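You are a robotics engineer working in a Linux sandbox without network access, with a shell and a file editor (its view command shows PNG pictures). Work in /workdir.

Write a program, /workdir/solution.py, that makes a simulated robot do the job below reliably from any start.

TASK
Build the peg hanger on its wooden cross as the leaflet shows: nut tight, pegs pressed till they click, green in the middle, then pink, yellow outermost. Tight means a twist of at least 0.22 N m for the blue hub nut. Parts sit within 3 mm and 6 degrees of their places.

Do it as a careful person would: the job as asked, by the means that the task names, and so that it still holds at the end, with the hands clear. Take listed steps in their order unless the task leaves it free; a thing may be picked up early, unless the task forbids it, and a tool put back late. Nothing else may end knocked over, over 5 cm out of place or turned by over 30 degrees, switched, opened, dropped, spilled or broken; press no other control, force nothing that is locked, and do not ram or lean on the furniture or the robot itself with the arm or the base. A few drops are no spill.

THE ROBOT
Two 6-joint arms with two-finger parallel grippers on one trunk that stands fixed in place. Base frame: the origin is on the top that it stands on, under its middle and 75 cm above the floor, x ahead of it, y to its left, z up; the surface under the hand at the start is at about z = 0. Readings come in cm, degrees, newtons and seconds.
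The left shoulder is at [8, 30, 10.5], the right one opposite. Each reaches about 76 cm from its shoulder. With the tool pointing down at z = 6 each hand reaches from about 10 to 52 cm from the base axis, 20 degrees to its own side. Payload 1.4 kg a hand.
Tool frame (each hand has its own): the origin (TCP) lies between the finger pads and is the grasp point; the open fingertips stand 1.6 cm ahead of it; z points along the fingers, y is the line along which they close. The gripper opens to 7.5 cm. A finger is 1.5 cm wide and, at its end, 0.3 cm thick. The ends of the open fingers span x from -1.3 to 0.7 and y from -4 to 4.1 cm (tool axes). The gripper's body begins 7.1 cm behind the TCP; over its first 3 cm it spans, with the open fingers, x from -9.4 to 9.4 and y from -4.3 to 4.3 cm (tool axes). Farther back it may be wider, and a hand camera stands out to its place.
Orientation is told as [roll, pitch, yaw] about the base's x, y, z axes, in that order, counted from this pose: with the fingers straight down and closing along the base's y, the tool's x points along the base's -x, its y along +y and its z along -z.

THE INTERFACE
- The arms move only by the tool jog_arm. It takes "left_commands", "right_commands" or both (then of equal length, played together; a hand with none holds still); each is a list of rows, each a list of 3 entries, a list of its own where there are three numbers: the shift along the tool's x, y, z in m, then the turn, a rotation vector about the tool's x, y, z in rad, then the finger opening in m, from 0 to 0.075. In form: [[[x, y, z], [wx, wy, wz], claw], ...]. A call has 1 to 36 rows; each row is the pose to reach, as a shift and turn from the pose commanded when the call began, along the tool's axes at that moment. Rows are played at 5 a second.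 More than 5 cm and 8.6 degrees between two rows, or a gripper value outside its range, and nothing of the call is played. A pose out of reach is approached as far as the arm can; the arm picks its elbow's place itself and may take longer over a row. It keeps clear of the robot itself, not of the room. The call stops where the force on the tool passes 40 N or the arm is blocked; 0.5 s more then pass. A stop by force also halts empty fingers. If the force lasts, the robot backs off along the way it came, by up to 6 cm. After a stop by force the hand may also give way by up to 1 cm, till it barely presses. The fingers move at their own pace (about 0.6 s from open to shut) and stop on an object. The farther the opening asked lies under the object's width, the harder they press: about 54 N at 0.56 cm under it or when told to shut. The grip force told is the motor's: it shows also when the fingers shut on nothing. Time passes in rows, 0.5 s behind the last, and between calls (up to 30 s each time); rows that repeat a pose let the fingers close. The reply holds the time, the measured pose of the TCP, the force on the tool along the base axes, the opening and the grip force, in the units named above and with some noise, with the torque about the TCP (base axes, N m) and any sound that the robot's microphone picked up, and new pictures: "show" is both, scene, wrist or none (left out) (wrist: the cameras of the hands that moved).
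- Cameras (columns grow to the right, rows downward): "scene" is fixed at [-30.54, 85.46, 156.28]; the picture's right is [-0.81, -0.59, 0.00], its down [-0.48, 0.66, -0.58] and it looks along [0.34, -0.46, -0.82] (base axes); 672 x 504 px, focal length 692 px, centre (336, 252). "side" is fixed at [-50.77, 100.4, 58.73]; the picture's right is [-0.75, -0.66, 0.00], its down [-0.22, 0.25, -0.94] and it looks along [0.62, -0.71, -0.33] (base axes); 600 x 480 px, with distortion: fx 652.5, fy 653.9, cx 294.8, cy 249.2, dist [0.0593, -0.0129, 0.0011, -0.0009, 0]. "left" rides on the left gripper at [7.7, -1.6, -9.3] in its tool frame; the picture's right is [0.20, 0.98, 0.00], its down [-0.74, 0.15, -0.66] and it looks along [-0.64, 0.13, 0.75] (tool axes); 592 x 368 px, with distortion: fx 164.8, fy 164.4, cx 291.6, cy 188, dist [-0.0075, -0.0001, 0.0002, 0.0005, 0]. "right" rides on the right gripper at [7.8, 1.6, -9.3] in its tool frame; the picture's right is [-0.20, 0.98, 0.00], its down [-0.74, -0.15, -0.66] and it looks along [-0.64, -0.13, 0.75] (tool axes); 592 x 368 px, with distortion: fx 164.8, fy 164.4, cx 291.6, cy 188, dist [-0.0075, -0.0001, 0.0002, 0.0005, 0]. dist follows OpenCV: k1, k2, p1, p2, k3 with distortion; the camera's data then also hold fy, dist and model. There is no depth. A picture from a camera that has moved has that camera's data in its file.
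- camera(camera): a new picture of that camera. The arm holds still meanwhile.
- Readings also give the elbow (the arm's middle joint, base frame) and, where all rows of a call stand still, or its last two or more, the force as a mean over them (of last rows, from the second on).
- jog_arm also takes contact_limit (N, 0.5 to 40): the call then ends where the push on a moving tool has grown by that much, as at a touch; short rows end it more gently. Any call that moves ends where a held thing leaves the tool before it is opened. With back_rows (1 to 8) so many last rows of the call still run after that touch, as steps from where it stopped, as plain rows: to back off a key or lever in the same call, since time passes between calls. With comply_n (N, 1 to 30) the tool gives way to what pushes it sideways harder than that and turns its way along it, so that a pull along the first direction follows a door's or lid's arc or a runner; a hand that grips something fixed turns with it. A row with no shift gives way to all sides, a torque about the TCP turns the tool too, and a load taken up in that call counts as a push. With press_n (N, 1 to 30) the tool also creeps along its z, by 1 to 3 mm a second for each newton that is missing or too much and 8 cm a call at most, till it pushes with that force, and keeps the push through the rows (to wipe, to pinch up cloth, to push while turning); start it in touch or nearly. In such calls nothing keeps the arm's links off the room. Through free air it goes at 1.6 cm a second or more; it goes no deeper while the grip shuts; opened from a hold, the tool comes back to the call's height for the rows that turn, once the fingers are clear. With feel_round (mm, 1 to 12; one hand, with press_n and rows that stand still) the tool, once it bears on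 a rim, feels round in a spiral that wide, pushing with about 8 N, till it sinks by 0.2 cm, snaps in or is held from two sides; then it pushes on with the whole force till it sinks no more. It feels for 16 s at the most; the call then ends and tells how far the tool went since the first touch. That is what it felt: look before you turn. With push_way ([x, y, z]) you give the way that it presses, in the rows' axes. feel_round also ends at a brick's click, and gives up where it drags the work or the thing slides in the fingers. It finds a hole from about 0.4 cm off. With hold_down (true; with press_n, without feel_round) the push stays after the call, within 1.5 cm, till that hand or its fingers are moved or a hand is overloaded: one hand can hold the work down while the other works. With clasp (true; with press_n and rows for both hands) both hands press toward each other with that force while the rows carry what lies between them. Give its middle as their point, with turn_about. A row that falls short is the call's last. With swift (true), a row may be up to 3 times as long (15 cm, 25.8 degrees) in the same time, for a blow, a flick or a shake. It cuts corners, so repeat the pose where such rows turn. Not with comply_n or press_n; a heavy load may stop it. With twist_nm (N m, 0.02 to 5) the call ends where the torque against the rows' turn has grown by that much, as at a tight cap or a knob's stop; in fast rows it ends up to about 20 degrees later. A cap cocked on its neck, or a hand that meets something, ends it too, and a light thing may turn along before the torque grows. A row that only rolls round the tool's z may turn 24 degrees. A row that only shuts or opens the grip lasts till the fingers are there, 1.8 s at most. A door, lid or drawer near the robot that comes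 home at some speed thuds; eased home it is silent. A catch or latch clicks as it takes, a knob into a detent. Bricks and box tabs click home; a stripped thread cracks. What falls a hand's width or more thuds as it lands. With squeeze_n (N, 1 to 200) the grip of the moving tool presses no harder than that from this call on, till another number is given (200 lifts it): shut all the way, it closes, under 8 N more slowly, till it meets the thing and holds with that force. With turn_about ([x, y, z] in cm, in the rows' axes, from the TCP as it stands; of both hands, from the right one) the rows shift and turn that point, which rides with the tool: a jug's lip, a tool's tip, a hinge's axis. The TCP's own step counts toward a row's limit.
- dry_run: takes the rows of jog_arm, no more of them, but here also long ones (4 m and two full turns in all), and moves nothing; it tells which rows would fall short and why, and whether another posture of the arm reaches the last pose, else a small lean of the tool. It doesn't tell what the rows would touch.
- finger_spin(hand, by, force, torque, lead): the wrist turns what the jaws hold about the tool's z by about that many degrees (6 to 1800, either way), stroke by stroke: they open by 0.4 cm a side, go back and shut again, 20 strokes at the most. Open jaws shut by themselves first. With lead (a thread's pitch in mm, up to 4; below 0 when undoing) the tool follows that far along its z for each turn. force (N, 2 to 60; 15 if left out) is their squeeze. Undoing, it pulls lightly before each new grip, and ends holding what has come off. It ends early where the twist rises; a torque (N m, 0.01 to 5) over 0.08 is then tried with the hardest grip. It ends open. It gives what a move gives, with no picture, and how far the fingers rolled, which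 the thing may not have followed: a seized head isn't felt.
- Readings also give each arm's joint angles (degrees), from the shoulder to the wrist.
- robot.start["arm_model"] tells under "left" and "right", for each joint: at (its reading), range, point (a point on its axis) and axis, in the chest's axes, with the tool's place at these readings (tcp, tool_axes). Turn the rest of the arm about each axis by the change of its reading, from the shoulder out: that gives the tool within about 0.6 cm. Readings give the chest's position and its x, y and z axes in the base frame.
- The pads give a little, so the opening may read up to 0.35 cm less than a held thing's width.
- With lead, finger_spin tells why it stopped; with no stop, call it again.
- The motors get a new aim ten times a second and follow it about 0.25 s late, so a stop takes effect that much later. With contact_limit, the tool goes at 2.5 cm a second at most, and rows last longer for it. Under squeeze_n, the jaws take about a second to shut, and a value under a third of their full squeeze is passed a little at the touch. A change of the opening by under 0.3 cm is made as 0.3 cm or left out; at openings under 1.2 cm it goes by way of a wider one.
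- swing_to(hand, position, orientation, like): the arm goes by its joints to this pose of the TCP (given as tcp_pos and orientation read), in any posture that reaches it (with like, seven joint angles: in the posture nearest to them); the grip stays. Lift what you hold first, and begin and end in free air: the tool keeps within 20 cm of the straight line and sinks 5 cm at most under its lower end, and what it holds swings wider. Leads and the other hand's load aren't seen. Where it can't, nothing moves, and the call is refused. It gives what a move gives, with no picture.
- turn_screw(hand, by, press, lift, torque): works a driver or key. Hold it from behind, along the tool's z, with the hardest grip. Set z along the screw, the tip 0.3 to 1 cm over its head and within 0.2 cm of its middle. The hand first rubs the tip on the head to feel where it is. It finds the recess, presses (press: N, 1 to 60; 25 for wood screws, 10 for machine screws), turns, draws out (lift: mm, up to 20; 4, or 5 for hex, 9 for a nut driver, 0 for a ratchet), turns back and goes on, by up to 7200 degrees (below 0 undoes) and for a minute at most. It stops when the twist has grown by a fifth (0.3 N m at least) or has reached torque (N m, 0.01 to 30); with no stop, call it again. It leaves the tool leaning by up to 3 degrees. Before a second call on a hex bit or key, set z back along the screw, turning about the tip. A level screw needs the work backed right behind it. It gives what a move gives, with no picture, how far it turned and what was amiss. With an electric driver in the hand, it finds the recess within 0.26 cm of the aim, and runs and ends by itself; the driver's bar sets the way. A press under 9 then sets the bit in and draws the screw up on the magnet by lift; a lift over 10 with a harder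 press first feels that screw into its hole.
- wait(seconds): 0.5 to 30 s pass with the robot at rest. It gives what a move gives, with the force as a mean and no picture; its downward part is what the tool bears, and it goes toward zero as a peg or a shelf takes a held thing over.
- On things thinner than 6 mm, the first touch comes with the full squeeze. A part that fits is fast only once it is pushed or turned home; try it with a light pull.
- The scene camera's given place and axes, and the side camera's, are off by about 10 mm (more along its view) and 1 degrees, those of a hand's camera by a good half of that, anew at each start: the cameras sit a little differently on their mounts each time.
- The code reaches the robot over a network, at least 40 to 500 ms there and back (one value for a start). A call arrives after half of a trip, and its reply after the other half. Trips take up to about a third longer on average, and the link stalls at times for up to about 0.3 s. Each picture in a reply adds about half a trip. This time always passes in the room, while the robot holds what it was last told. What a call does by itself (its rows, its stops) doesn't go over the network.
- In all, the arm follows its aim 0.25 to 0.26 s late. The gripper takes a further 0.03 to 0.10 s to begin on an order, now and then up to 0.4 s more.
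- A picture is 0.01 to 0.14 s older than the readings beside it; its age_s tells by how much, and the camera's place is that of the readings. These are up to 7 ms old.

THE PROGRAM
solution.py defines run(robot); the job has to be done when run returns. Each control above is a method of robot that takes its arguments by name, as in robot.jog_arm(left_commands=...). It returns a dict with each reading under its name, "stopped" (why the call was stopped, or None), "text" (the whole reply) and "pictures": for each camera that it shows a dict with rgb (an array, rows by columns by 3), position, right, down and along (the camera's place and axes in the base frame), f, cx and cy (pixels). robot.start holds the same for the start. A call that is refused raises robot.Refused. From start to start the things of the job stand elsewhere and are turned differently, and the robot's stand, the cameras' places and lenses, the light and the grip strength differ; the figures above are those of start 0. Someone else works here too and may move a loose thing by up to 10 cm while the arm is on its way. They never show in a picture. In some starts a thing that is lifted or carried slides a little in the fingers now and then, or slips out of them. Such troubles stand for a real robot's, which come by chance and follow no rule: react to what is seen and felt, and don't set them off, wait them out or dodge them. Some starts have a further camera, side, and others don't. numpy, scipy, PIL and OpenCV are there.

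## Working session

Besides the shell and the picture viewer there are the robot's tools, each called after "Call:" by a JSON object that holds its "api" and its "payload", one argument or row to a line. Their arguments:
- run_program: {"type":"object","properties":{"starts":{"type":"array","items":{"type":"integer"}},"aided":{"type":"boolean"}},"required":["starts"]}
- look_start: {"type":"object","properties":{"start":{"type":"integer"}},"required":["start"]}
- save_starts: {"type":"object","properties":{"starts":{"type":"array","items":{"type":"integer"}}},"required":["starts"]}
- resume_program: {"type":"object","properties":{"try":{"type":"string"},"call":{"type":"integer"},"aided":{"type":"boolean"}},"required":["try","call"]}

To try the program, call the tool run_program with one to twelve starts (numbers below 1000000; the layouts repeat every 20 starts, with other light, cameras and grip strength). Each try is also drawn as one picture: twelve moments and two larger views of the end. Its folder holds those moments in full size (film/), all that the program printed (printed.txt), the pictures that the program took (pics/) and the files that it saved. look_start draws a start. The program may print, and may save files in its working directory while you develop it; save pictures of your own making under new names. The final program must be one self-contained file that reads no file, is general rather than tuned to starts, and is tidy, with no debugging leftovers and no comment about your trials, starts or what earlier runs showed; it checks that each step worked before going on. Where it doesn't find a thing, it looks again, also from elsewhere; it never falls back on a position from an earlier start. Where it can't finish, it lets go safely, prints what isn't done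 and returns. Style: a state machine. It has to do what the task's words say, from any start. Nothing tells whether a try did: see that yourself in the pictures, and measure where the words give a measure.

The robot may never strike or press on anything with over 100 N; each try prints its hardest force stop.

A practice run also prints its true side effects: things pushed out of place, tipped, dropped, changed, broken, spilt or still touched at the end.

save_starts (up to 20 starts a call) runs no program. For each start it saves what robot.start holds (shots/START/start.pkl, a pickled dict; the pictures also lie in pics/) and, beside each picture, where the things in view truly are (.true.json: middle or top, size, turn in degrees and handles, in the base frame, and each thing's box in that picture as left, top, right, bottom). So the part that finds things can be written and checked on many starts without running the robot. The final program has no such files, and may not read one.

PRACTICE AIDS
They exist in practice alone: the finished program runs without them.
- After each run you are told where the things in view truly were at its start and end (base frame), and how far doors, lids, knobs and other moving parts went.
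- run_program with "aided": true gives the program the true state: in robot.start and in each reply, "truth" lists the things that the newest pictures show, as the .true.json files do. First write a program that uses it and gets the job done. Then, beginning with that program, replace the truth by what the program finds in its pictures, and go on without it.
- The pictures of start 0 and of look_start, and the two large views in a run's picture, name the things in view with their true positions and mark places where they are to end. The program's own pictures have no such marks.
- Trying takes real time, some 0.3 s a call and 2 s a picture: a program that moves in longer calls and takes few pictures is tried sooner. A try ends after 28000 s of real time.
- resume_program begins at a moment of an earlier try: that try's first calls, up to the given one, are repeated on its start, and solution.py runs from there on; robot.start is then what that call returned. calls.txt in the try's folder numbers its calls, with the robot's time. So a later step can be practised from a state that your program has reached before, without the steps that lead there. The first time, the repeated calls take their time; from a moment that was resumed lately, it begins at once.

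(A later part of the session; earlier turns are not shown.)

```bash
cd /workdir && cat src/40_hand.py
```

```text
# ---------------------------------------------------------------------------
# One arm with its gripper and camera
# ---------------------------------------------------------------------------
LINK_BALLS, OPEN, SHUT = 12, 7.5, 0.0


class Trouble(Exception):
    """A step went wrong; the state machine decides how to go on."""


class NoWay(Trouble):
    """A hand can't get to a pose; it has not moved."""


class Hand:
    def __init__(self, cell, side):
        self.cell, self.side = cell, side
        start = cell.readings
        chest = pose(start['chest position'], np.array(start['chest axes']).T)
        self.shoulder = chest @ pose((*start['arm_model'][side]['point'][0][:2], 0))
        self.home = np.array([40.0 if side == 'left' else -40.0, -10, 85, 80, 0, 0])
        self.mount = inverse(self.read()) @ Picture(start['pictures'][side]).told
        self.mount_info, self.balance = spread(0.6, 0.6), np.zeros(3)
        self.calibration, self.bias = None, np.eye(4)
        self.opening, self.shot = OPEN, start['pictures'][side]
        self.part, self.grip = None, None
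        self.shunned = []  # tool poses at which something has gone wrong

    # --- where it is -------------------------------------------------------
    def reading(self, name):
        return self.cell.readings[f'{self.side}_{name}']

    def read(self):
        turn = Rotation.from_euler('xyz', self.reading('orientation'), degrees=True).as_matrix()
        return pose(self.reading('tcp_pos'), turn @ TOOL_DOWN)

    def joints(self):
        return joints_for(inverse(self.shoulder) @ self.read())

    def tool(self):
        return self.calibration.tool(self.joints()) @ self.bias

    def joints_at(self, tools):
        return self.calibration.joints(tools @ inverse(self.bias))

    def held(self):
        return self.tool() @ self.grip

    def holds(self, width):
        """Whether its fingers are shut on something about this wide."""
        return self.opening == SHUT and -0.4 < self.reading('width') - width < 0.3

    def gripper(self):
        return gripper_shape(round(self.reading('width'), 2))

    def bodies(self):
        """Gripper and links as they show in pictures."""
        return [(self.gripper(), self.tool())] + list(zip(LINKS, self.calibration.frames(self.joints())))

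    def load(self, tool):
        return [(self.part.kind.shape, tool @ self.grip)] if self.part else []

    def balls(self, joints, width, loaded=False):
        """Centres (poses by balls by 3) and radii of the balls that cover hand, camera and links."""
        frames, camera = self.calibration.frames(joints), apply(self.mount, (0, 0, -1.2))
        balls = [gripper_balls(round(width, 1)), [(*camera, 1.7), (*(camera * (0.6, 0.6, 1.12)), 1.3)]]
        if loaded and self.part:
            own = np.array(self.part.kind.balls, float)
            balls.append(np.c_[apply(self.grip, own[:, :3]), own[:, 3]])
        balls, at = np.vstack(balls), [f[:, None, :3, 3] for f in frames]
        links = [at[k] + (at[k + 1] - at[k]) * s for k in (1, 2, 3) for s in (0.1, 0.4, 0.7, 1)]
        centres = np.concatenate([balls[:, :3] @ frames[6][:, :3, :3].transpose(0, 2, 1) + at[6]] + links, 1)
        return centres, np.r_[balls[:, 3], np.full(LINK_BALLS, 4.8)]

    def free(self, joints, obstacles, width, loaded=False, rises=(0,)):
        """Free space (cm) around each ball at each of these joint readings, and the balls."""
        centres, radii = self.balls(joints, width, loaded)
        free = np.min([obstacles.distance(centres + rise * EZ) for rise in rises], 0)
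        foot = self.calibration.base()[:3, 3] - np.outer((0, 4, 8), EZ)
        own = np.concatenate([centres[:, -LINK_BALLS:-LINK_BALLS + 4], np.tile(foot, (len(joints), 1, 1))], 1)
        near = np.linalg.norm(centres[:, :-LINK_BALLS, None] - own[:, None], axis=3).min(2) - 5.2
        free[:, :-LINK_BALLS] = np.minimum(free[:, :-LINK_BALLS], near)
        return free - radii, centres, radii

    def clearance(self, joints, obstacles, width, other_joints=None):
        """Least free space at each of these joint readings, with its load and the other arm."""
        free, centres, radii = self.free(joints, obstacles, width, True)
        least, other = free.min(1), self.cell.other(self)
        theirs, sizes = other.balls(other.joints()[None] if other_joints is None else other_joints,
                                    other.reading('width'), True)
        mine, big = (radii > 1) | (np.arange(len(radii)) % 6 == 0), (sizes > 1) | (np.arange(len(sizes)) % 6 == 0)
        for there in theirs:
            apart = np.linalg.norm(centres[:, mine, None] - there[big], axis=3) - radii[mine, None] - sizes[big]
            least = np.minimum(least, apart.min((1, 2)) - 2.5)
        return least

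    def spare(self, tools, obstacles, width):
        """Least free space on the way down to each pose; finger tips may come nearer than the rest."""
        free, _, radii = self.free(self.joints_at(tools), obstacles, width, rises=(0, 1, 2.2, 3.5))
        return (free * np.where(radii < 0.2, 6, np.where(radii < 1.2, 2, 1))).min(1)

    def effort(self, tools, force=0):
        """Cost of working at each pose, lifting off it and pressing down there; inf where it can't."""
        lean = np.degrees(np.arccos(np.clip(-tools[..., 2, 2], -1, 1)))
        costs, upright = np.full(lean.shape, np.inf), lean < 62
        joints = self.joints_at(tools[upright])
        room = np.min([leeway(joints), 1.5 + leeway(self.joints_at(shifted(tools[upright], 1.6 * EZ))),
                       2 + leeway(joints + force * flex(joints, 0.8 * EZ))], 0)
        costs[upright] = np.where(room > 2, lean[upright] / 30 + 5 / np.maximum(room, 2), np.inf)
        for tool in self.shunned:
            off = ((tools - tool) ** 2).sum(-2)
            costs += 3 * np.exp(-off[..., :3].sum(-1) / 0.3 - off[..., 3] / 4)
        return costs

    def raised(self, tool, rise):
        """The pose `rise` above a pose, leaning outward by as little as the arm's reach asks for."""
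        tips = apply(tool, (0, 0, 1.2))
        axis = np.cross(tips - self.calibration.base()[:3, 3], EZ)
        tools = shifted(np.array([turned(tool, tips, axis, lean) for lean in range(0, 31, 2)]), rise * EZ)
        return tools[np.minimum(leeway(self.joints_at(tools)), 1).argmax()]

    # --- seeing ------------------------------------------------------------
    def picture(self):
        """The newest picture of its camera, posed in the tool's frame."""
        if self.shot is None:
            self.jog([np.zeros(6)], [self])
        picture = Picture(self.shot, self.balance)
        picture.pose = self.mount
        return picture

    def find_mount(self):
        """Correct the camera's place on the hand by the outline of the fingers."""
        picture, fits = self.picture(), []
        for shift in ((0, 0, 0), (0.8, 0, 0), (-0.8, 0, 0), (0, 0.8, 0), (0, -0.8, 0)):
            fits.append(Fit([(picture, [])], [(self.gripper(), pose())], pose(), self.mount_info, self.mount,
                            (20, 12, 6, 3, 2), start=pose(shift)))
            if fits[-1].support > 0.85:
                break
        fit = max(fits, key=lambda f: f.support)
        if fit.support > 0.6:
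            self.mount, self.mount_info = inverse(fit.place) @ self.mount, fit.info
        return fit.support > 0.6

    def look(self, lost=False):
        """Take a picture, locate the tool by the board in it, and pose it in the board's frame."""
        picture, joints, other = self.picture(), self.joints(), self.cell.other(self)
        forecast, info = inverse(self.calibration.tool(joints)), self.calibration.info(joints)
        own = [(self.gripper(), pose())] + self.load(pose())
        group = self.cell.bodies() + other.bodies() + other.load(other.tool())
        fit, start = None, forecast
        for attempt in range(3 if lost else 2):
            if lost:
                start = colour_search(picture, own, forecast, info / 1.5, attempt)
            picture.rebalance(own + [(shape, start @ place) for shape, place in group])
            reaches = (16, 10, 6, 3, 2) if lost or attempt else (7, 3.5, 2)
            new = Fit([(picture, own)], group, forecast, info, pose(), reaches, start=start)
            fit = new if fit is None or new.hits > fit.hits else fit
            if fit.support > 0.7:
                break
        picture.located = fit.support > (0.7 if lost else 0.5) and fit.hits > (200 if lost else 40)
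        if picture.located:
            self.calibration.learn(joints, inverse(fit.place), fit.info)
            self.bias = inverse(fit.place @ self.calibration.tool(joints))
            self.balance = picture.balance
        picture.pose, picture.hands = self.tool() @ self.mount, self.bodies() + other.bodies()
        self.shot = None
        return picture

    # --- moving ------------------------------------------------------------
    def jog(self, twists, show=(), **options):
        """Play rows that count from the commanded pose; returns whether a twist ended them.

        The hands in `show` take a picture afterwards.
        """
        def rows(hand):
            return [[(x[:3] / 100).tolist(), x[3:].tolist(), hand.opening / 100] for x in np.array(twists) * (hand is self)]

        commands = {f'{hand.side}_commands': rows(hand) for hand in (self, *show)}
        stopped = self.cell.call('jog_arm', show='wrist' if show else 'none', **commands, **options)['stopped']
        if stopped and not ('twist_nm' in options and 'torque grew' in stopped):
            raise Trouble(stopped)
        return bool(stopped)

    def play(self, path, show=(), **options):
        """Run through these joint readings; returns whether a twist ended that."""
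        if np.isnan(path).any():
            raise NoWay(f'a pose is out of the {self.side} hand\'s reach')
        targets = list(self.shoulder @ chain(np.vstack([path] + [path[-1]] * bool(show)))[-1])
        while targets:
            back = inverse(self.read())
            twists = list(itertools.takewhile(lambda x: np.linalg.norm(x[3:]) < 2.6,
                                              (to_twist(back @ t) for t in targets[:36])))
            targets = targets[len(twists):]
            if self.jog(twists, () if targets else show, **options):
                return True
        return False

    def glide(self, target, step=1.5, show=(), **options):
        """Move straight to a true pose of the tool, `step` cm a row."""
        now = self.tool()
        length, turn = gap(now, target)
        count, twist = int(max(length / step, turn / 5)) + 1, to_twist(inverse(now) @ target)
        tools = np.array([now @ from_twist(twist * k / count) for k in range(1, count + 1)])
        self.play(self.joints_at(tools), show, **options)

    def fingers(self, opening, squeeze=200):
        self.opening = opening
        self.jog([np.zeros(6)], squeeze_n=squeeze)

    def push(self, point, forces, until=lambda: False):
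        """Bear straight down at a point with each force in turn, then take the force off again."""
        joints = self.joints()
        give, borne = flex(joints, apply(inverse(self.tool()), point)), 0
        for force in [*forces, 0]:
            if force and until():
                continue
            ramp = np.linspace(borne, force, 2 + int(abs(force - borne) / 4))
            tools = chain(joints + np.outer(np.r_[ramp, force], give))[-1]
            self.jog([to_twist(inverse(tools[0]) @ tool) for tool in tools[1:]])
            borne = force

    def route(self, goal):
        """Joint readings, a row apart, that lead to `goal` clear of everything."""
        start, obstacles = self.joints(), self.cell.obstacles()
        width, best = max(self.opening, self.reading('width')), None
        ends = self.clearance(np.array([start, goal]), obstacles, width)
        lifts = sorted(itertools.product((0, 7, 14, 22, 32, 45), repeat=2), key=sum)
        for via, (first, last) in itertools.product(([], [self.home]), lifts):
            stops = [start, start - first * np.eye(6)[1], *via, goal - last * np.eye(6)[1], goal]
            path = np.vstack([np.linspace(a, b, 2 + int(np.abs((b - a) * (1, 1, 1, 0.6, 0.6, 0.3)).max() / 1.5))[1:]
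                              for a, b in zip(stops, stops[1:])])
            if path[:, 1].min() < JOINT_LOW[1]:
                continue
            steps = np.diff(self.balls(np.vstack([start, path]), width, True)[0][:, :-LINK_BALLS], axis=0)
            way = np.linalg.norm(steps, axis=2).max(1).cumsum()
            need = np.minimum(np.minimum(ends[0] - 0.2 + 0.1 * way, ends[1] - 0.2 + 0.1 * (way[-1] - way)), 2.5)
            free = self.clearance(path, obstacles, width)
            margin = (free - need).min()
            if (free > np.minimum(need, 1.3) - 0.15).all() and (best is None or margin > best[0]):
                best = margin, path, free
            if margin > -0.05:
                break
        if best is None:
            raise NoWay(f'the {self.side} hand finds no clear way')
        _, path, free = best
        tools = chain(np.vstack([start, path]))[-1]
        steps = np.array([gap(a, b) for a, b in zip(tools, tools[1:])])
        rows = np.r_[0, np.maximum(steps[:, 0] / np.clip(1 + free, 1.2, 4.0), steps[:, 1] / 7).cumsum()]
        at = np.linspace(0, rows[-1], int(rows[-1]) + 2)[1:]
        return np.array([np.interp(at, rows, column) for column in np.vstack([start, path]).T]).T

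    def travel(self, target, show=()):
        """Go to a true pose of the tool through free air; the other hand makes way if it has to."""
        self.bias = np.eye(4)
        goal = self.joints_at(target)
        if leeway(goal) < -0.9:
            raise NoWay(f'a pose is out of the {self.side} hand\'s reach')
        try:
            path = self.route(goal)
        except NoWay:
            self.cell.other(self).rest()
            path = self.route(goal)
        self.play(np.vstack([path, goal]), show)

    def rest(self):
        """Draw back to its own side, above the table."""
        self.bias = np.eye(4)
        self.play(self.route(self.home))

    # --- places to look from -----------------------------------------------
    def free_poses(self, tools, order, room, other_joints=None):
        """Those of the numbers in `order` whose poses it reaches with `room` cm to spare all round."""
        joints, obstacles, order = self.joints_at(tools), self.cell.obstacles(), np.array(order, int)
        for some in batches(order[leeway(joints[order]) > 4], 20):
            yield from some[self.clearance(joints[some], obstacles, self.opening, other_joints) > room]

    def view(self, spot, distance, roll=0, room=2.5):
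        """Go to where the camera sees `spot` past the finger tips, and take a picture."""
        out = unit((spot - self.calibration.base()[:3, 3]) * (1, 1, 0))
        choices = [(tilt / 10 + abs(turn - roll) / 20 + (d - distance) / 2,
                    pose(spot, rot(np.cross(out, EZ), tilt) @ rot(EZ, heading(out) - turn) @ TOOL_DOWN) @ pose((0, 0, -d)))
                   for tilt in range(0, 61, 6) for turn in range(-100, 101, 20) for d in distance + np.arange(0, 13, 3)]
        costs, tools = (np.array(column) for column in zip(*choices))
        for k in self.free_poses(tools, np.argsort(costs, kind='stable'), room):
            return self.travel(tools[k], [self])
        raise NoWay(f'the {self.side} hand finds no place to look from')

    def coverage(self, tools, spots):
        """How well (0 to 1) its camera sees each spot from each pose, and along which lines."""
        cameras = tools @ self.mount
        lines = spots - cameras[:, None, :3, 3]
        rays = unit(lines) @ cameras[:, :3, :3]
        shown = (np.abs(rays[..., :2]) < rays[..., 2:] * (1.55, 0.97)).all(-1)
        shown[shown] = np.isinf(gripper_shape(OPEN).cast(self.mount[:3, 3], rays[shown] @ self.mount[:3, :3].T)[0])
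        return shown * np.clip((55 - np.linalg.norm(lines, axis=2)) / 30, 0, 1), unit(lines)

    def overviews(self):
        """Tool poses that it reaches well above its half of the table."""
        tools = []
        for x, y, z in itertools.product((-16, -10, -4, 2, 8), range(8, 45, 6), (15, 20)):
            at = np.array([x, y if self.side == 'left' else -y, z + 4 * (y < 15)])
            out = (at - self.calibration.base()[:3, 3]) * (1, 1, 0)
            tools += [pose(at, rot(np.cross(out, EZ), lean) @ rot(EZ, heading(out) + roll) @ TOOL_DOWN)
                      for lean in (-12, 0, 15, 30) for roll in (-75, -35, 0, 35, 75)]
        return np.array(tools)[leeway(self.joints_at(np.array(tools))) > 5]

    def side_views(self):
        """Tool poses, about the origin, whose camera sees it from the side and beside the fingers."""
        tools = []
        for bearing, off, tilt in itertools.product(range(0, 360, 15), (45, -45), (0, 15, 30)):
            turn = rot(EZ, bearing + 180 + off) @ rot(EY, -tilt) @ TOOL_DOWN
            tools += [pose(distance * way - turn @ self.mount[:3, 3], turn)
                      for way in (rot(EZ, bearing) @ rot(EY, -rise) @ EX for rise in (12, 22, 32, 42))
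                      for distance in (20, 24, 28, 33, 40)]
        return np.array(tools)
```

```bash
cd /workdir && cat src/45_cell.py src/50_plan.py
```

```text
# ---------------------------------------------------------------------------
# The robot and everything that it knows of
# ---------------------------------------------------------------------------
class Cell:
    def __init__(self, robot):
        self.robot, self.readings, self.clicks = robot, robot.start, 0
        self.hands = [Hand(self, side) for side in ('left', 'right')]
        self.hub = Part(HUB_KIND, pose())
        self.seats = leaflet(Seat(HUB_KIND, None, pose(), self.hub))
        self.parts = [self.hub]

    def call(self, control, **arguments):
        try:
            self.readings = getattr(self.robot, control)(**arguments)
        except self.robot.Refused as refusal:
            raise Trouble(f'{control} was refused: {refusal}') from refusal
        self.clicks += any(sound in str(self.readings.get('heard')) for sound in ('snap', 'click'))
        for hand in self.hands:
            hand.shot = (self.readings.get('pictures') or {}).get(hand.side)
        return self.readings

    def other(self, hand):
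        return self.hands[hand is self.hands[0]]

    def lying(self, without=None):
        held = [hand.part for hand in self.hands]
        return [part for part in self.parts if part is not without and part not in held]

    def loose(self, kind=None):
        seated = [self.hub] + [seat.part for seat in self.seats]
        return [part for part in self.lying() if part not in seated and kind in (None, part.kind)]

    def missing(self, kind):
        return sum(seat.kind is kind for seat in self.seats) - sum(part.kind is kind for part in self.parts)

    def add(self, part):
        """Take note of a part that has been found, loose or on a seat."""
        self.parts.append(part)
        for seat in self.seats:
            if seat.kind is part.kind and seat.part is None and seat.parent.part and sits(part.place, seat):
                seat.part = part

    def forget(self, part):
        self.parts.remove(part)
        for holder in self.seats + self.hands:
            if holder.part is part:
                holder.part = None

    def bodies(self, without=None):
        """All that shows in pictures but for the robot and its load, the board first."""
        return [(BOARD, pose()), (ROOM, pose())] + [(part.kind.shape, part.place) for part in self.lying(without)]

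    def obstacles(self, without=None, ground=True):
        mast = np.mean([hand.calibration.base()[:3, 3] for hand in self.hands], 0) * (1, 1, 0)
        blocks = GROUND * ground + FURNITURE + [block(-7, 7, -7, 7, 0, 90, pose(mast), 7)]
        if self.parts == [self.hub]:
            blocks.append(block(-14, 14, -36, 46, 0, 7.7))
        return Obstacles(blocks + [(part.place @ at, size) for part in self.lying(without) for at, size in part.kind.hull])

    def look(self):
        """Pictures of both hands, but for one that can't be located while the other can."""
        if any(hand.shot is None for hand in self.hands):
            self.hands[0].jog([np.zeros(6)], self.hands)
        pictures = [hand.look() for hand in self.hands]
        return [picture for picture, hand in zip(pictures, self.hands) if picture.located or hand.part] or pictures

    def look_around(self, spots, count, taken):
        """Pictures from the views that add most to what those in the list `taken` show of the spots."""
        views = [(hand, tool) for hand in self.hands for tool in hand.overviews]
        quality, lines = (np.concatenate(a) for a in zip(*(hand.coverage(hand.overviews, spots) for hand in self.hands)))
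        gain, pictures = quality.copy(), []
        for k in range(len(taken) + count):
            if k == len(taken):
                taken.append(gain.sum(1).argmax())
            likeness = np.exp(((lines * lines[taken[k]]).sum(2) - 1) / 0.1)
            gain *= 1 - quality[taken[k]] * (0.5 + 0.5 * likeness)
        for hand, tool in (views[k] for k in sorted(taken[-count:], key=lambda k: views[k][1][1, 3])):
            hand.opening = OPEN
            try:
                hand.travel(tool, [hand])
            except NoWay:
                continue
            pictures.append(hand.look())
        return [picture for picture in pictures if picture.located]

    def measure(self, part, pictures, info, reaches=(8, 4, 2.5)):
        """Fit a lying part near its known place, which is updated if the pictures bear the fit out."""
        bodies = self.bodies(part) + [body for hand in self.hands for body in hand.load(hand.tool())]
        fit = fit_part(part.kind, pictures, bodies, part.place, info, reaches=reaches)
        if fit.good:
            part.place = fit.place
        return fit

    def gauge(self, hand, pictures):
        """Measure how a part sits in the fingers, between which it may have slid; False if it isn't seen."""
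        tool, place, bodies, best = hand.tool(), hand.held(), self.bodies(), None
        slides = [(0, 0, 0), (0, 0.8, 0)] + list(itertools.product((-0.7, 0.7), (0, 1), (0,))) + list(
            itertools.product((0,), (0, 1), (-12, 12, -25, 25)))
        for x, z, turn in slides:
            doubt = 1 if best is None else 4
            fit = fit_part(hand.part.kind, pictures, bodies, place,
                           spread((0.2 * doubt, 0.07, 0.2 * doubt), (1, 3 * doubt, 1)), tool @ pose(0.8 * EZ), (10, 5, 2.5),
                           tool @ pose((x, 0, z), rot(EY, turn)) @ hand.grip)
            best = fit if best is None or fit.score > best.score + 3 else best
            if best.support > 0.75:
                break
        if best.good:
            hand.grip = inverse(tool) @ best.place
        return best.good

    def watch(self, worker, tools, kind, places):
        """Have the idle hand look from the side at where a part will be, clear of the worker's poses.

        The last of the poses is that in which the worker is to be watched.
        """
        points = np.vstack([apply(place, kind.core) for place in places])
        hand, spot = self.other(worker), points.mean(0)
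        alike = (WHITE, OTHER) if kind.colour == WHITE else (kind.colour,)
        hand.opening = SHUT
        views = np.concatenate([hand.tool()[None], shifted(hand.side_views, spot)])
        cameras = views @ hand.mount
        lines = spot - cameras[:, :3, 3]
        seen = np.einsum('nij,ni->nj', cameras[:, :3, :3], lines)
        costs = (np.linalg.norm(lines, axis=1) / 4 - 3 * np.abs(unit(lines) @ tools[-1][:3, 1])
                 - 2 * unit(lines)[:, 2] - 1.5 * (np.arange(len(views)) == 0))
        fit = (np.abs(seen[:, :2]) < seen[:, 2:] * (1.4, 0.85)).all(1) & (views[:, 2, 3] > 10.5)
        order = [k for k in np.argsort(costs) if fit[k]]
        bodies = [body for body in self.bodies() if body[1] is not places[0]] + [(gripper_shape(BAR_WIDTH), tools[-1])]
        choices = []
        for k in itertools.islice(hand.free_poses(views, order, 2.5, worker.joints_at(np.array(tools))), 80):
            sights = points - cameras[k, :3, 3]
            depth, colour, _ = trace(bodies + [(gripper_shape(SHUT), views[k])], cameras[k, :3, 3], unit(sights))
            shown = (depth > np.linalg.norm(sights, axis=1) - 0.5) * np.where(np.isin(colour, alike), 0.3, 1)
            choices.append((costs[k] - 8 * shown.mean(), k))
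        for _, k in sorted(choices)[:6]:
            if k == 0:
                return
            if hand.clearance(hand.joints_at(views[k:k + 1]), self.obstacles(), SHUT)[0] < 1:
                worker.rest()
            with contextlib.suppress(NoWay):
                return hand.travel(views[k])
        hand.rest()
# ---------------------------------------------------------------------------
# Choosing grasps
# ---------------------------------------------------------------------------
DETOUR = 14


@dataclass
class Plan:
    """A way to move a part: onto its seat or, without a seat, to a better place on the mat."""
    cost: float
    hand: Hand
    part: Part
    seat: Seat
    grasp: np.ndarray  # the tool's pose in the part's frame
    width: float
    opening: float
    end: np.ndarray    # the part's pose when it is let go

    def approach(self):
        """The part's poses on the last of its way down."""
        return [shifted(self.end, rise * EZ) for rise in (1.4, 3.5)]


def ways(cell, hand, part, seat, ends, end_costs, margin=2.2):
    """Yields the plans by which this hand can bring a part to one of these poses, easiest first."""
    if hand.part is part:
        costs, grasps, widths = np.zeros(1), inverse(hand.grip)[None], np.array([hand.reading('width')])
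    else:
        costs, grasps, widths, proper = part.kind.grasps
        costs = np.where(proper | (seat is None), costs + hand.effort(part.place @ grasps), np.inf)
    pairs = np.argwhere((ends[:, 2, :3] @ grasps[:, :3, 2].T < -0.47) & np.isfinite(costs))
    end, grasp = np.random.default_rng(0).permutation(pairs)[:20000].T
    costs = costs[grasp] + end_costs[end] + hand.effort(ends[end] @ grasps[grasp], part.kind.force if seat else 0)
    order = np.argsort(costs)[:np.isfinite(costs).sum()]
    around, beside, taking = cell.obstacles(), cell.obstacles(part), {}
    for some in itertools.islice(batches(order, 30), 200):
        plans = []
        for width in np.unique(widths[grasp[some]]):
            same = some[widths[grasp[some]] == width]
            new = [g for g in set(grasp[same]) if g not in taking]
            if new:
                taking.update(zip(new, hand.spare(part.place @ grasps[new], around, width + margin)
                                  if hand.part is not part else [np.inf]))
            same = [k for k in same if taking[grasp[k]] > 0]
            for k, spare in zip(same, hand.spare(ends[end[same]] @ grasps[grasp[same]], beside, width + 0.8) if same else ()):
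                if spare > 0:
                    cost = costs[k] + 4 * max(0, 1 - min(spare, taking[grasp[k]])) ** 2
                    plans.append(Plan(cost, hand, part, seat, grasps[grasp[k]], width, min(width + margin, OPEN), ends[end[k]]))
        yield from sorted(plans, key=lambda plan: plan.cost)


def cheapest(plans):
    return min(filter(None, plans), key=lambda plan: plan.cost, default=None)


def direct(cell, hands, part, seat, margin=2.2):
    """The easiest plan that brings a part straight to a seat; None if there is none."""
    ends = seat.place() @ np.array([pose(turn=rot(EZ, yaw)) for yaw in part.kind.yaws])
    return cheapest(plan for hand in hands for plan in itertools.islice(
        ways(cell, hand, part, seat, ends, np.zeros(len(ends)), margin), 20))


def detour(cell, hands, part, seat, margin=2.2):
    """A plan that lays a part upright on the mat, best where it can then be taken to its seat."""
    kind, obstacles = part.kind, cell.obstacles(part, ground=False)
    middle = kind.middle
    places = np.array([pose((x, y, MAT_TOP), rot(EZ, yaw)) @ pose(-middle * (1, 1, 0))
                       for x in (-10, -7, -3.5, 3.5, 8) for y in range(-30, 31, 3) for yaw in range(0, 360, 30)])
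    points = np.array(kind.core) @ places[:, :3, :3].transpose(0, 2, 1) + places[:, None, :3, 3]
    room = obstacles.distance(points).min(1)
    free = (room > 2) & (np.abs(points[..., :2]) < (12, 34.5)).all((1, 2))
    places, room = places[free], room[free]
    _, grasps, _, proper = kind.grasps
    server = min(cell.hands, key=lambda hand: hand.effort(seat.place() @ grasps[proper], kind.force).min())
    far = np.linalg.norm(places[:, :2, 3] - server.calibration.base()[:2, 3], axis=1)
    topples = np.array([pose(middle, turn) @ pose(-middle) for _, turn in kind.topples])
    topples[:, 2, 3] -= (topples[:, 2, :3] @ kind.shape.corners.T).min(1) + topples[:, 2, 3]
    ends = (places[:, None] @ topples).reshape(-1, 4, 4)
    costs = np.add.outer(np.abs(far - 32).clip(6) / 4 + 6 / room, [cost for cost, _ in kind.topples]).ravel()
    plans = sorted((plan for hand in hands for plan in itertools.islice(
        ways(cell, hand, part, None, ends, costs, margin), 60)), key=lambda plan: plan.cost)
    for plan in plans[::5]:
        place = places[np.abs(ends - plan.end).sum((1, 2)).argmin() // len(topples)]
        if direct(cell, cell.hands, Part(kind, place), seat):
            return plan
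    return cheapest(plans)


def next_plan(cell, seat):
    """The plan for a seat that leaves the fittest parts for the other open seats of its kind."""
    parts = cell.loose(seat.kind)
    seats = [seat] + [s for s in cell.seats if s.kind is seat.kind and s.part is None and s is not seat]
    plans = {(s, part): direct(cell, cell.hands, part, s) for s in seats[:len(parts)] for part in parts}

    def total(order):
        costs = [plans[pair].cost if plans[pair] else DETOUR for pair in zip(seats, order)]
        return sum(costs) + costs[0] / 2

    parts = list(dict.fromkeys(order[0] for order in sorted(itertools.permutations(parts), key=total)))
    for margin, part, way in itertools.product((2.2, 1.2, 0.6), parts, (direct, detour)):
        plan = way(cell, cell.hands, part, seat, margin)
        if plan:
            return plan
    raise Trouble(f'no {seat.kind.name} lies where a hand can take it')
```

```bash
cd /workdir && cat src/60_build.py
```

```text
# ---------------------------------------------------------------------------
# The state machine
# ---------------------------------------------------------------------------
State = enum.Enum('State', 'LOCATE SURVEY CHOOSE FETCH CARRY ALIGN PRESS SET_DOWN SCREW TIGHTEN RECOVER FINISH')

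MAX_SETBACKS, MAX_STEPS = 30, 500
TIGHT, TWIST = 0.22, 0.42  # what the nut needs, and the reading that includes the joints' friction (N m)
NUT_HOME = HUB_TOP + BAR_TOP
# How far a part that has been measured may have moved by itself, loose or on the hanger.
LOOSE = spread(0.2, 2)
PLAY = {HUB_KIND: spread((0.08, 0.08, 0.01), 0.03), NUT_KIND: spread((0.08, 0.08, 0.1), 0.03),
        ARM_KIND: spread((0.08, 0.08, 0.03), (0.3, 0.2, 1.5)),
        **{kind: spread(0.15, 2) for kind in PEG_KINDS.values()}}
# Spots on the table, and once more those where the kit is laid out.
TABLE_SPOTS = np.array([(x, y, 1.5) for x in range(-18, 19, 6) for y in range(-42, 48, 5)]
                       + [(x, y, 1.5) for x in range(-15, 16, 5) for y in range(15, 46, 5)]
                       + [(x, y, 4.5) for x in range(-8, 9, 4) for y in range(-32, -17, 3)])
# Offsets along and across a seat at which a part that didn't go on is tried again.
PECKS = [(0, 0), (0, 0), (0, 0.17), (0, -0.17), (0.17, 0), (-0.17, 0)]


class Builder:
    def __init__(self, robot):
        self.cell = Cell(robot)
        self.nut = next(seat for seat in self.cell.seats if seat.kind is NUT_KIND)
        self.located, self.plan, self.surveyed, self.setbacks = False, None, None, 0
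        self.turned, self.twist, self.mishaps = 0, 0, 0

    def run(self):
        state = State.LOCATE
        for _ in range(MAX_STEPS):
            if state is State.FINISH or self.setbacks > MAX_SETBACKS:
                break
            try:
                state = getattr(self, state.name.lower())()
            except Trouble as trouble:
                print(f'{state.name}: {trouble}')
                self.setbacks += 1
                state = State.RECOVER
        self.finish()

    # --- finding things ----------------------------------------------------
    def locate(self):
        """Find the board, and calibrate both arms and their cameras on it."""
        cell = self.cell
        shots = cell.robot.start['pictures'] if not self.setbacks else cell.call(
            'jog_arm', show='both', **{f'{hand.side}_commands': [[[0] * 3, [0] * 3, OPEN / 100]] for hand in cell.hands})['pictures']
        guesses = board_guesses([Picture(shots[camera]) for camera in ('left', 'right', 'scene')])
        for hand in cell.hands:
            hand.calibration = Calibration(inverse(guesses[self.setbacks // 2 % len(guesses)]) @ hand.shoulder, hand.joints())
        for hand in cell.hands:
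            hand.find_mount()
        for hand, side in zip(cell.hands, (1, -1)):
            hand.opening = PEG_THICKNESS
            for roll in (0, 40, -40):
                hand.view(np.array([0, 9.0 * side, 8]), 8, roll, room=4)
                if hand.find_mount() and hand.look(lost=True).located:
                    break
            else:
                raise Trouble(f'the {hand.side} hand does not see the board')
            hand.opening = OPEN
            if side > 0:
                hand.view(np.array([-4.0, 22, 2]), 16)
                hand.look()
        self.located = True
        return State.SURVEY

    def survey(self):
        """Look the table over: measure the known parts anew and seek those that are missing."""
        cell, pictures, taken = self.cell, [], []
        kinds = dict.fromkeys(seat.kind for seat in cell.seats)
        for _ in range(4):
            if any(cell.missing(kind) for kind in kinds):
                pictures = pictures[-8:] + cell.look_around(TABLE_SPOTS, 5 if taken else 8, taken)
            else:
                spots = [apply(part.place, part.kind.core[::4]) for part in cell.parts[1:] if part not in cell.loose()]
                pictures += cell.look_around(np.vstack(spots or [TABLE_SPOTS]), 4, taken)
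            if len(pictures) < 2:
                continue
            for part in cell.lying():
                self.confirm(part, pictures)
            for kind in kinds:
                if cell.missing(kind):
                    for place in find_parts(kind, cell.missing(kind), pictures, cell.bodies()):
                        cell.add(Part(kind, place))
            if not any(cell.missing(kind) for kind in kinds):
                break
        self.surveyed = self.progress()
        return State.CHOOSE

    def confirm(self, part, pictures):
        """Measure a known part; forget it if it is gone, and free its seat if it is off that."""
        cell = self.cell
        seat = next((seat for seat in cell.seats if seat.part is part), None)
        fit = cell.measure(part, pictures, LOOSE if part in cell.loose() else PLAY[part.kind], (12, 6, 3, 2))
        free_arm = seat is not None and seat.kind is ARM_KIND and self.nut.part is None
        if part is cell.hub or fit.count < 30 or any(child.parent is seat and child.part for child in cell.seats):
            return
        if seat is None or free_arm:
            gone = fit.support < (0.45 if len(pictures) > 2 else 0.3) or free_arm and not sits(part.place, seat)
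        else:
            gone = fit.support < 0.25 and seat.kind is not ARM_KIND
        if gone:
            cell.forget(part)

    def progress(self):
        return sum(seat.part is not None for seat in self.cell.seats), self.twist >= TWIST

    def choose(self):
        """Go on with the leaflet's next step; all is looked over before the nut, after it and at the end."""
        cell = self.cell
        if self.nut.part is None:
            self.turned, self.twist = 0, 0
        elif self.twist < TWIST:
            return State.SCREW
        seat = next((seat for seat in cell.seats if seat.part is None), None)
        if (seat is None or seat.kind in (NUT_KIND, PEG_KINDS[GREEN])) and self.surveyed != self.progress():
            return State.SURVEY
        if seat is None:
            return State.FINISH
        if not cell.loose(seat.kind):
            self.setbacks += 8
            raise Trouble(f'no {seat.kind.name} is to be seen')
        self.plan = next_plan(cell, seat)
        return State.FETCH

    # --- moving a part -----------------------------------------------------
    def fetch(self):
        """Hover over the part, make sure of its place, take it and lift it."""
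        cell, plan = self.cell, self.plan
        hand, part = plan.hand, plan.part
        take, put = part.place @ plan.grasp, plan.end @ plan.grasp
        rise = headroom(part, take) + 2
        cell.watch(hand, [take, hand.raised(take, rise), put, hand.raised(put, 4), hand.raised(put, 1.5)], part.kind, plan.approach())
        hand.opening = plan.opening
        hand.travel(hand.raised(take, rise), [hand])
        picture, known = hand.look(), part.place
        fit = best_likeness(part.kind, [picture], cell.bodies(part), known, trust=0.25)
        if fit.support < 0.55 or fit.hits < 25:
            cell.forget(part)
            raise Trouble(f'the {part.kind.name} is no longer where it was')
        part.place = nearest_alike(part.kind, fit.place, known)
        if max(np.divide(gap(part.place, known), (0.6, 8))) > 1:
            self.setbacks += 0.5
            return State.CHOOSE
        for other in cell.loose():
            if other is not part and gap(other.place, known)[0] < 14:
                self.confirm(other, [picture])
                if other not in cell.parts:
                    raise Trouble(f'a {other.kind.name} nearby has moved')
        take = part.place @ plan.grasp
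        hand.glide(hand.raised(take, 1.6))
        hand.glide(take, 0.6, [hand])
        if not cell.measure(part, [hand.look()], spread(0.12, 1.2)).good:
            raise Trouble(f'the {part.kind.name} is not between the fingers')
        take = part.place @ plan.grasp
        for _ in range(2):
            if gap(hand.tool(), take)[0] > 0.17:
                hand.glide(take)
        if gap(hand.tool(), take)[0] > 0.5:
            raise Trouble(f'the fingers do not get down to the {part.kind.name}')
        slide = to_twist(inverse(hand.tool()) @ take)
        hand.fingers(SHUT)
        if not hand.holds(plan.width):
            raise Trouble(f'the fingers did not shut squarely on the {part.kind.name}')
        hand.part, hand.grip = part, from_twist(slide * (1, 0, 1, 0, 1, 0)) @ inverse(plan.grasp)
        self.mishaps = 0
        hand.glide(hand.raised(take, 1.6), 0.6)
        hand.glide(hand.raised(take, 3.5))
        return State.CARRY if plan.seat else State.SET_DOWN

    def carry(self):
        """Bring the part over its seat, and see whether it can be set on as it sits in the fingers."""
        cell, plan = self.cell, self.plan
        hand = plan.hand
        hand.travel(hand.raised(plan.end @ inverse(hand.grip), plan.seat.kind.entry + 3), cell.hands)
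        self.sight()
        self.plan = direct(cell, [hand], plan.part, plan.seat) or detour(cell, [hand], plan.part, plan.seat)
        if self.plan is None:
            self.plan = plan
            raise Trouble(f'the {plan.part.kind.name} can be neither set on nor laid down')
        self.plan.width = plan.width
        return State.ALIGN if self.plan.seat else State.SET_DOWN

    def sight(self):
        """Measure the held part and what it goes on; returns the part's pose in its seat's frame."""
        cell, plan = self.cell, self.plan
        if not plan.hand.holds(plan.width):
            raise Trouble(f'the {plan.part.kind.name} has slipped')
        pictures, parent = cell.look(), plan.seat.parent.part
        if not cell.gauge(plan.hand, pictures):
            raise Trouble(f'the {plan.part.kind.name} is not seen in the fingers')
        cell.measure(parent, pictures, PLAY[parent.kind])
        plan.end = nearest_alike(plan.part.kind, plan.seat.place(), plan.end)
        return inverse(plan.end) @ plan.hand.held()

    def above(self, height):
        """The tool's pose that holds the part this high over its seat."""
        plan = self.plan
        peck = PECKS[plan.seat.failures % len(PECKS)]
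        return plan.end @ pose((*peck, height)) @ inverse(plan.hand.grip)

    def align(self):
        """Come down to just above the pin, bolt or stud, till the part is seen to be in line with it."""
        cell, plan = self.cell, self.plan
        hand, low = plan.hand, plan.seat.kind.entry + 0.5
        if gap(hand.tool(), self.above(low))[1] > 30:
            hand.travel(hand.raised(self.above(0), low + 2.5))
        for height in (low + 1.2, low + 0.6):
            hand.glide(hand.raised(self.above(0), height), 0.8)
        for _ in range(4):
            hand.glide(self.above(low), 0.4, cell.hands)
            self.sight()
            shift, turn = hand.held()[:2, 3] - (self.above(0) @ hand.grip)[:2, 3], gap(hand.tool(), self.above(0))[1]
            if np.linalg.norm(shift) < 0.12 and turn < 1.5:
                return State.PRESS
            if turn > 4:
                return State.CARRY
        return State.PRESS

    def press(self):
        """Lower the part onto its seat; press it home if it has gone on, else lift it for another try."""
        cell, plan = self.cell, self.plan
        hand, seat, kind, clicks = plan.hand, plan.seat, plan.seat.kind, cell.clicks
        snaps = kind in PEG_KINDS.values()

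        def clicked():
            if snaps and cell.clicks > clicks:
                seat.part = plan.part
            return seat.part is not None

        hand.glide(self.above(-0.2), 0.3)
        hand.push(hand.held()[:3, 3], [min(kind.force, 9)])
        if not clicked():
            x, y, z = self.sight()[:3, 3]
            if snaps and (z < 0.5 or np.hypot(x, y) < 0.1):
                hand.push(hand.held()[:3, 3], [15, 20, 25, 30], clicked)
            elif not snaps and sits(hand.held(), seat):
                seat.part = plan.part
        if not clicked():
            seat.failures += 1
            self.setbacks += 0.3
            hand.glide(hand.raised(self.above(0), kind.entry + 1.5), 0.6)
            return State.CARRY
        if kind is ARM_KIND:
            hand.glide(turned(hand.tool(), plan.end[:3, 3], EZ, -2))
        self.let_go(hand, seat.place() if kind is NUT_KIND else plan.end)
        self.confirm(plan.part, cell.look())
        return State.CHOOSE if seat.part else State.SURVEY

    def let_go(self, hand, place):
        """Open the fingers a little, leaving the part at `place`, and rise clear of it."""
        part, tool = hand.part, hand.tool()
        part.place = place
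        hand.fingers(min(hand.reading('width') + 1.1, OPEN))
        hand.part = None
        hand.glide(hand.raised(tool, 1.5), 0.8)
        hand.glide(hand.raised(tool, max(headroom(part, tool) + 1.5, 3)), show=self.cell.hands)

    def set_down(self):
        """Lay the held part on the mat; one that is let go leaning is sought again."""
        cell, plan = self.cell, self.plan
        hand, part = plan.hand, plan.part
        put = plan.end @ inverse(hand.grip)
        cell.watch(hand, [put, hand.raised(put, 4), hand.raised(put, 1.5)], part.kind, plan.approach())
        hand.travel(hand.raised(put, 3.5), cell.hands)
        for height in (1.2, -0.1):
            if not hand.holds(plan.width):
                raise Trouble(f'the {part.kind.name} has slipped')
            cell.gauge(hand, cell.look())
            hand.glide(hand.raised(plan.end @ inverse(hand.grip), height), 0.4, cell.hands if height > 0 else ())
        self.let_go(hand, plan.end)
        self.setbacks += 0.3
        if plan.end[2, 2] > 0.99 and cell.measure(part, cell.look(), LOOSE).good:
            return State.CHOOSE
        cell.forget(part)
        return State.SURVEY

    # --- the nut -----------------------------------------------------------
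    def stroke(self):
        """The hand and the tool poses of the longest clockwise stroke about the hub's bolt."""
        axis = pose((*self.cell.hub.place[:2, 3], self.nut.part.place[2, 3]))
        yaws, strokes = axis @ np.array([pose(turn=rot(EZ, -yaw)) for yaw in range(0, 720, 7)]), []
        for hand, tilt in itertools.product(self.cell.hands, (0, -8, -15, -22)):
            tools = yaws @ pinch((0, 0, 1.45), 0, tilt, SHALLOW)
            joints = hand.joints_at(tools)
            runs, _ = ndimage.label((leeway(joints) > 3) & (np.abs(np.diff(joints[:, 5], prepend=0)) < 20))
            run = runs == np.bincount(runs, runs > 0).argmax()
            length = run.sum() * runs.any()
            strokes.append((length + tilt / 6 + 8 * (hand is self.plan.hand), hand, tools[run]))
        return max(strokes, key=lambda stroke: stroke[0])[1:]

    def grip_nut(self, hand, tools, squeeze):
        """Take the nut by its body, in the first of the poses of a stroke."""
        cell, nut = self.cell, self.nut.part
        hand.opening = NUT_WIDTH + 1.3
        turn = ((heading(tools[0][:3, 1]) - heading(hand.tool()[:3, 1])) + 20) % 360 - 20
        back = np.array([turned(shifted(tools[0], 0.5 * EZ), nut.place[:3, 3], EZ, -a)
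                         for a in np.linspace(turn, 0, 2 + int(turn / 18))])
        if max(np.divide(gap(hand.tool(), back[0]), (1.2, 4))) < 1 and leeway(hand.joints_at(back)).min() > 0:
            hand.play(hand.joints_at(np.concatenate([back[1:], back[-1:]])), swift=True)
        else:
            cell.watch(hand, [*tools[::4], tools[-1], tools[0]], NUT_KIND, [nut.place])
            hand.travel(hand.raised(tools[0], 3.5))
        hand.glide(tools[0], 0.8, cell.hands)
        pictures, height = cell.look(), nut.place[2, 3]
        cell.measure(cell.hub, pictures, PLAY[HUB_KIND])
        fit = cell.measure(nut, pictures, PLAY[NUT_KIND])
        if fit.count > 30 and not fit.good:
            raise Trouble('the nut is not seen on the bolt')
        tools = shifted(tools, (0, 0, nut.place[2, 3] - height))
        if gap(hand.tool(), tools[0])[0] > 0.25:
            hand.glide(tools[0])
        hand.fingers(SHUT, squeeze)
        if not hand.holds(NUT_WIDTH):
            raise Trouble('the fingers did not shut squarely on the nut')
        return tools

    def screw(self):
        """One stroke of the nut with a light grip, which ends where the twist rises."""
        nut = self.nut.part
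        hand, tools = self.stroke()
        tools = self.grip_nut(hand, tools, 14)
        lead = PITCH * 7 / 360 * np.arange(len(tools))
        engaged = nut.place[2, 3] < BOLT_TOP - NUT_KIND.entry - 0.15
        down = lead if engaged else lead + np.minimum(np.arange(len(tools)) / 6, 0.7)
        met = hand.play(hand.joints_at(np.array([shifted(t, -d * EZ) for t, d in zip(tools, down)])[1:]), twist_nm=0.12)
        turn = ((heading(tools[0][:3, 1]) - heading(hand.tool()[:3, 1])) + 20) % 360 - 20
        if not engaged:
            hand.glide(turned(shifted(tools[0], -PITCH * turn / 360 * EZ), nut.place[:3, 3], EZ, -turn))
        hand.fingers(NUT_WIDTH + 1.3)
        self.turned += turn
        nut.place = shifted(nut.place, -PITCH * turn / 360 * EZ)
        if nut.place[2, 3] < NUT_HOME + 0.2 and (met or self.turned > 2400):
            return State.TIGHTEN
        if met or self.turned > 3600:
            self.setbacks += 1
        return State.SCREW

    def tighten(self):
        """Turn the nut on in small steps with a hard grip till the twist is there."""
        nut = self.nut.part
        hand, tools = self.stroke()
        tools = self.grip_nut(hand, tools[len(tools) // 4:], 200)

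        def turn(degrees):
            tool = hand.tool()
            hand.jog([to_twist(inverse(tool) @ turned(tool, nut.place[:3, 3], EZ, degrees))] * 2)
            lever = (hand.tool()[:3, 3] - nut.place[:3, 3]) / 100
            return hand.reading('torque')[2] + np.cross(lever, hand.reading('contact_force'))[2]

        twist, before = 0, 0
        for _ in range(min(len(tools) * 2, 30)):
            twist, before = turn(-2 if twist > 0.15 else -3.5), twist
            if min(twist, before + 0.25) >= TWIST:
                self.twist = twist
                break
        for _ in range(8):
            if twist > 0.06:
                twist = turn(1.5)
        if self.twist:
            self.centre_hanger(hand, turn)
        tool = hand.tool()
        hand.fingers(NUT_WIDTH + 1.3)
        if not self.twist:
            self.setbacks += 1
            return State.TIGHTEN
        hand.glide(hand.raised(tool, 3.5))
        return State.CHOOSE

    def centre_hanger(self, hand, turn):
        """The hub has play in the cross: turn the hanger back till its arms lie along the fins."""
        cell = self.cell
        arms = [seat for seat in cell.seats if seat.kind is ARM_KIND]
        for _ in range(3):
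            pictures = cell.look()
            seen = [seat for seat in arms if cell.measure(seat.part, pictures, PLAY[ARM_KIND], (14, 7, 3, 2)).good]
            askew = np.mean([heading((inverse(seat.local) @ seat.part.place)[:3, 0]) for seat in seen] or 0)
            if askew > -0.7 or turn(min(-askew, 1.3)) < -0.12:
                break

    # --- setbacks and the end ----------------------------------------------
    def recover(self):
        """Get clear of the work; lay down a part that is still held, else look the table over."""
        cell, plan = self.cell, self.plan
        if not self.located:
            return State.LOCATE
        for hand in cell.hands:
            if hand.part and any(seat.part is hand.part for seat in cell.seats):
                self.let_go(hand, plan.end)
            elif hand.part and hand.reading('width') > 0.5:
                return self.recover_with_part(hand)
            elif hand.part:
                cell.forget(hand.part)
            elif plan and plan.hand is hand:
                hand.shunned.append(plan.part.place @ plan.grasp)
        for hand in cell.hands:
            if hand.reading('width') > 0.5 and hand.opening == SHUT:
                hand.fingers(min(hand.reading('width') + 1.1, OPEN))
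            if hand.clearance(hand.joints()[None], cell.obstacles(), hand.reading('width'))[0] < 1.5:
                hand.glide(hand.raised(hand.tool(), 4), 0.8)
        return State.SURVEY

    def recover_with_part(self, hand):
        """Lay the part on the mat; failing that where it was taken, and at last on whatever is below."""
        cell, part = self.cell, hand.part
        self.mishaps += 1
        if self.mishaps > 4:
            with contextlib.suppress(Trouble):
                hand.glide(shifted(hand.tool(), (MAT_TOP - hand.held()[2, 3]) * EZ), 0.5, contact_limit=10)
            self.let_go(hand, hand.held())
            cell.forget(part)
            return State.SURVEY
        hand.shunned.append(self.plan.end @ inverse(hand.grip))
        if hand.clearance(hand.joints()[None], cell.obstacles(), hand.reading('width'))[0] < 1.5:
            hand.glide(hand.raised(hand.tool(), 2.5), 0.8)
        back = Plan(0, hand, part, None, inverse(hand.grip), hand.reading('width'), OPEN, part.place)
        seat = next(seat for seat in cell.seats if seat.part is None)
        self.plan = self.mishaps < 3 and detour(cell, [hand], part, seat) or back
        return State.SET_DOWN

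    def finish(self):
        """Put down what is held, draw both hands back and tell what is not done."""
        cell = self.cell
        for _ in range(7 * self.located):
            try:
                if self.recover() is State.SET_DOWN:
                    self.set_down()
                for hand in cell.hands:
                    hand.rest()
                break
            except Trouble as trouble:
                print(f'FINISH: {trouble}')
        undone = [f'a {seat.kind.name} is not on' for seat in cell.seats if seat.part is None]
        undone += [f'a {seat.kind.name} is off its place' for seat in cell.seats
                   if seat.part is not None and seat is not self.nut and not sits(seat.part.place, seat)]
        undone += ['the nut is not tight'] if self.twist < TWIST else []
        print('Not done: ' + '; '.join(undone) if undone else 'The hanger is built.')


def run(robot):
    Builder(robot).run()
```

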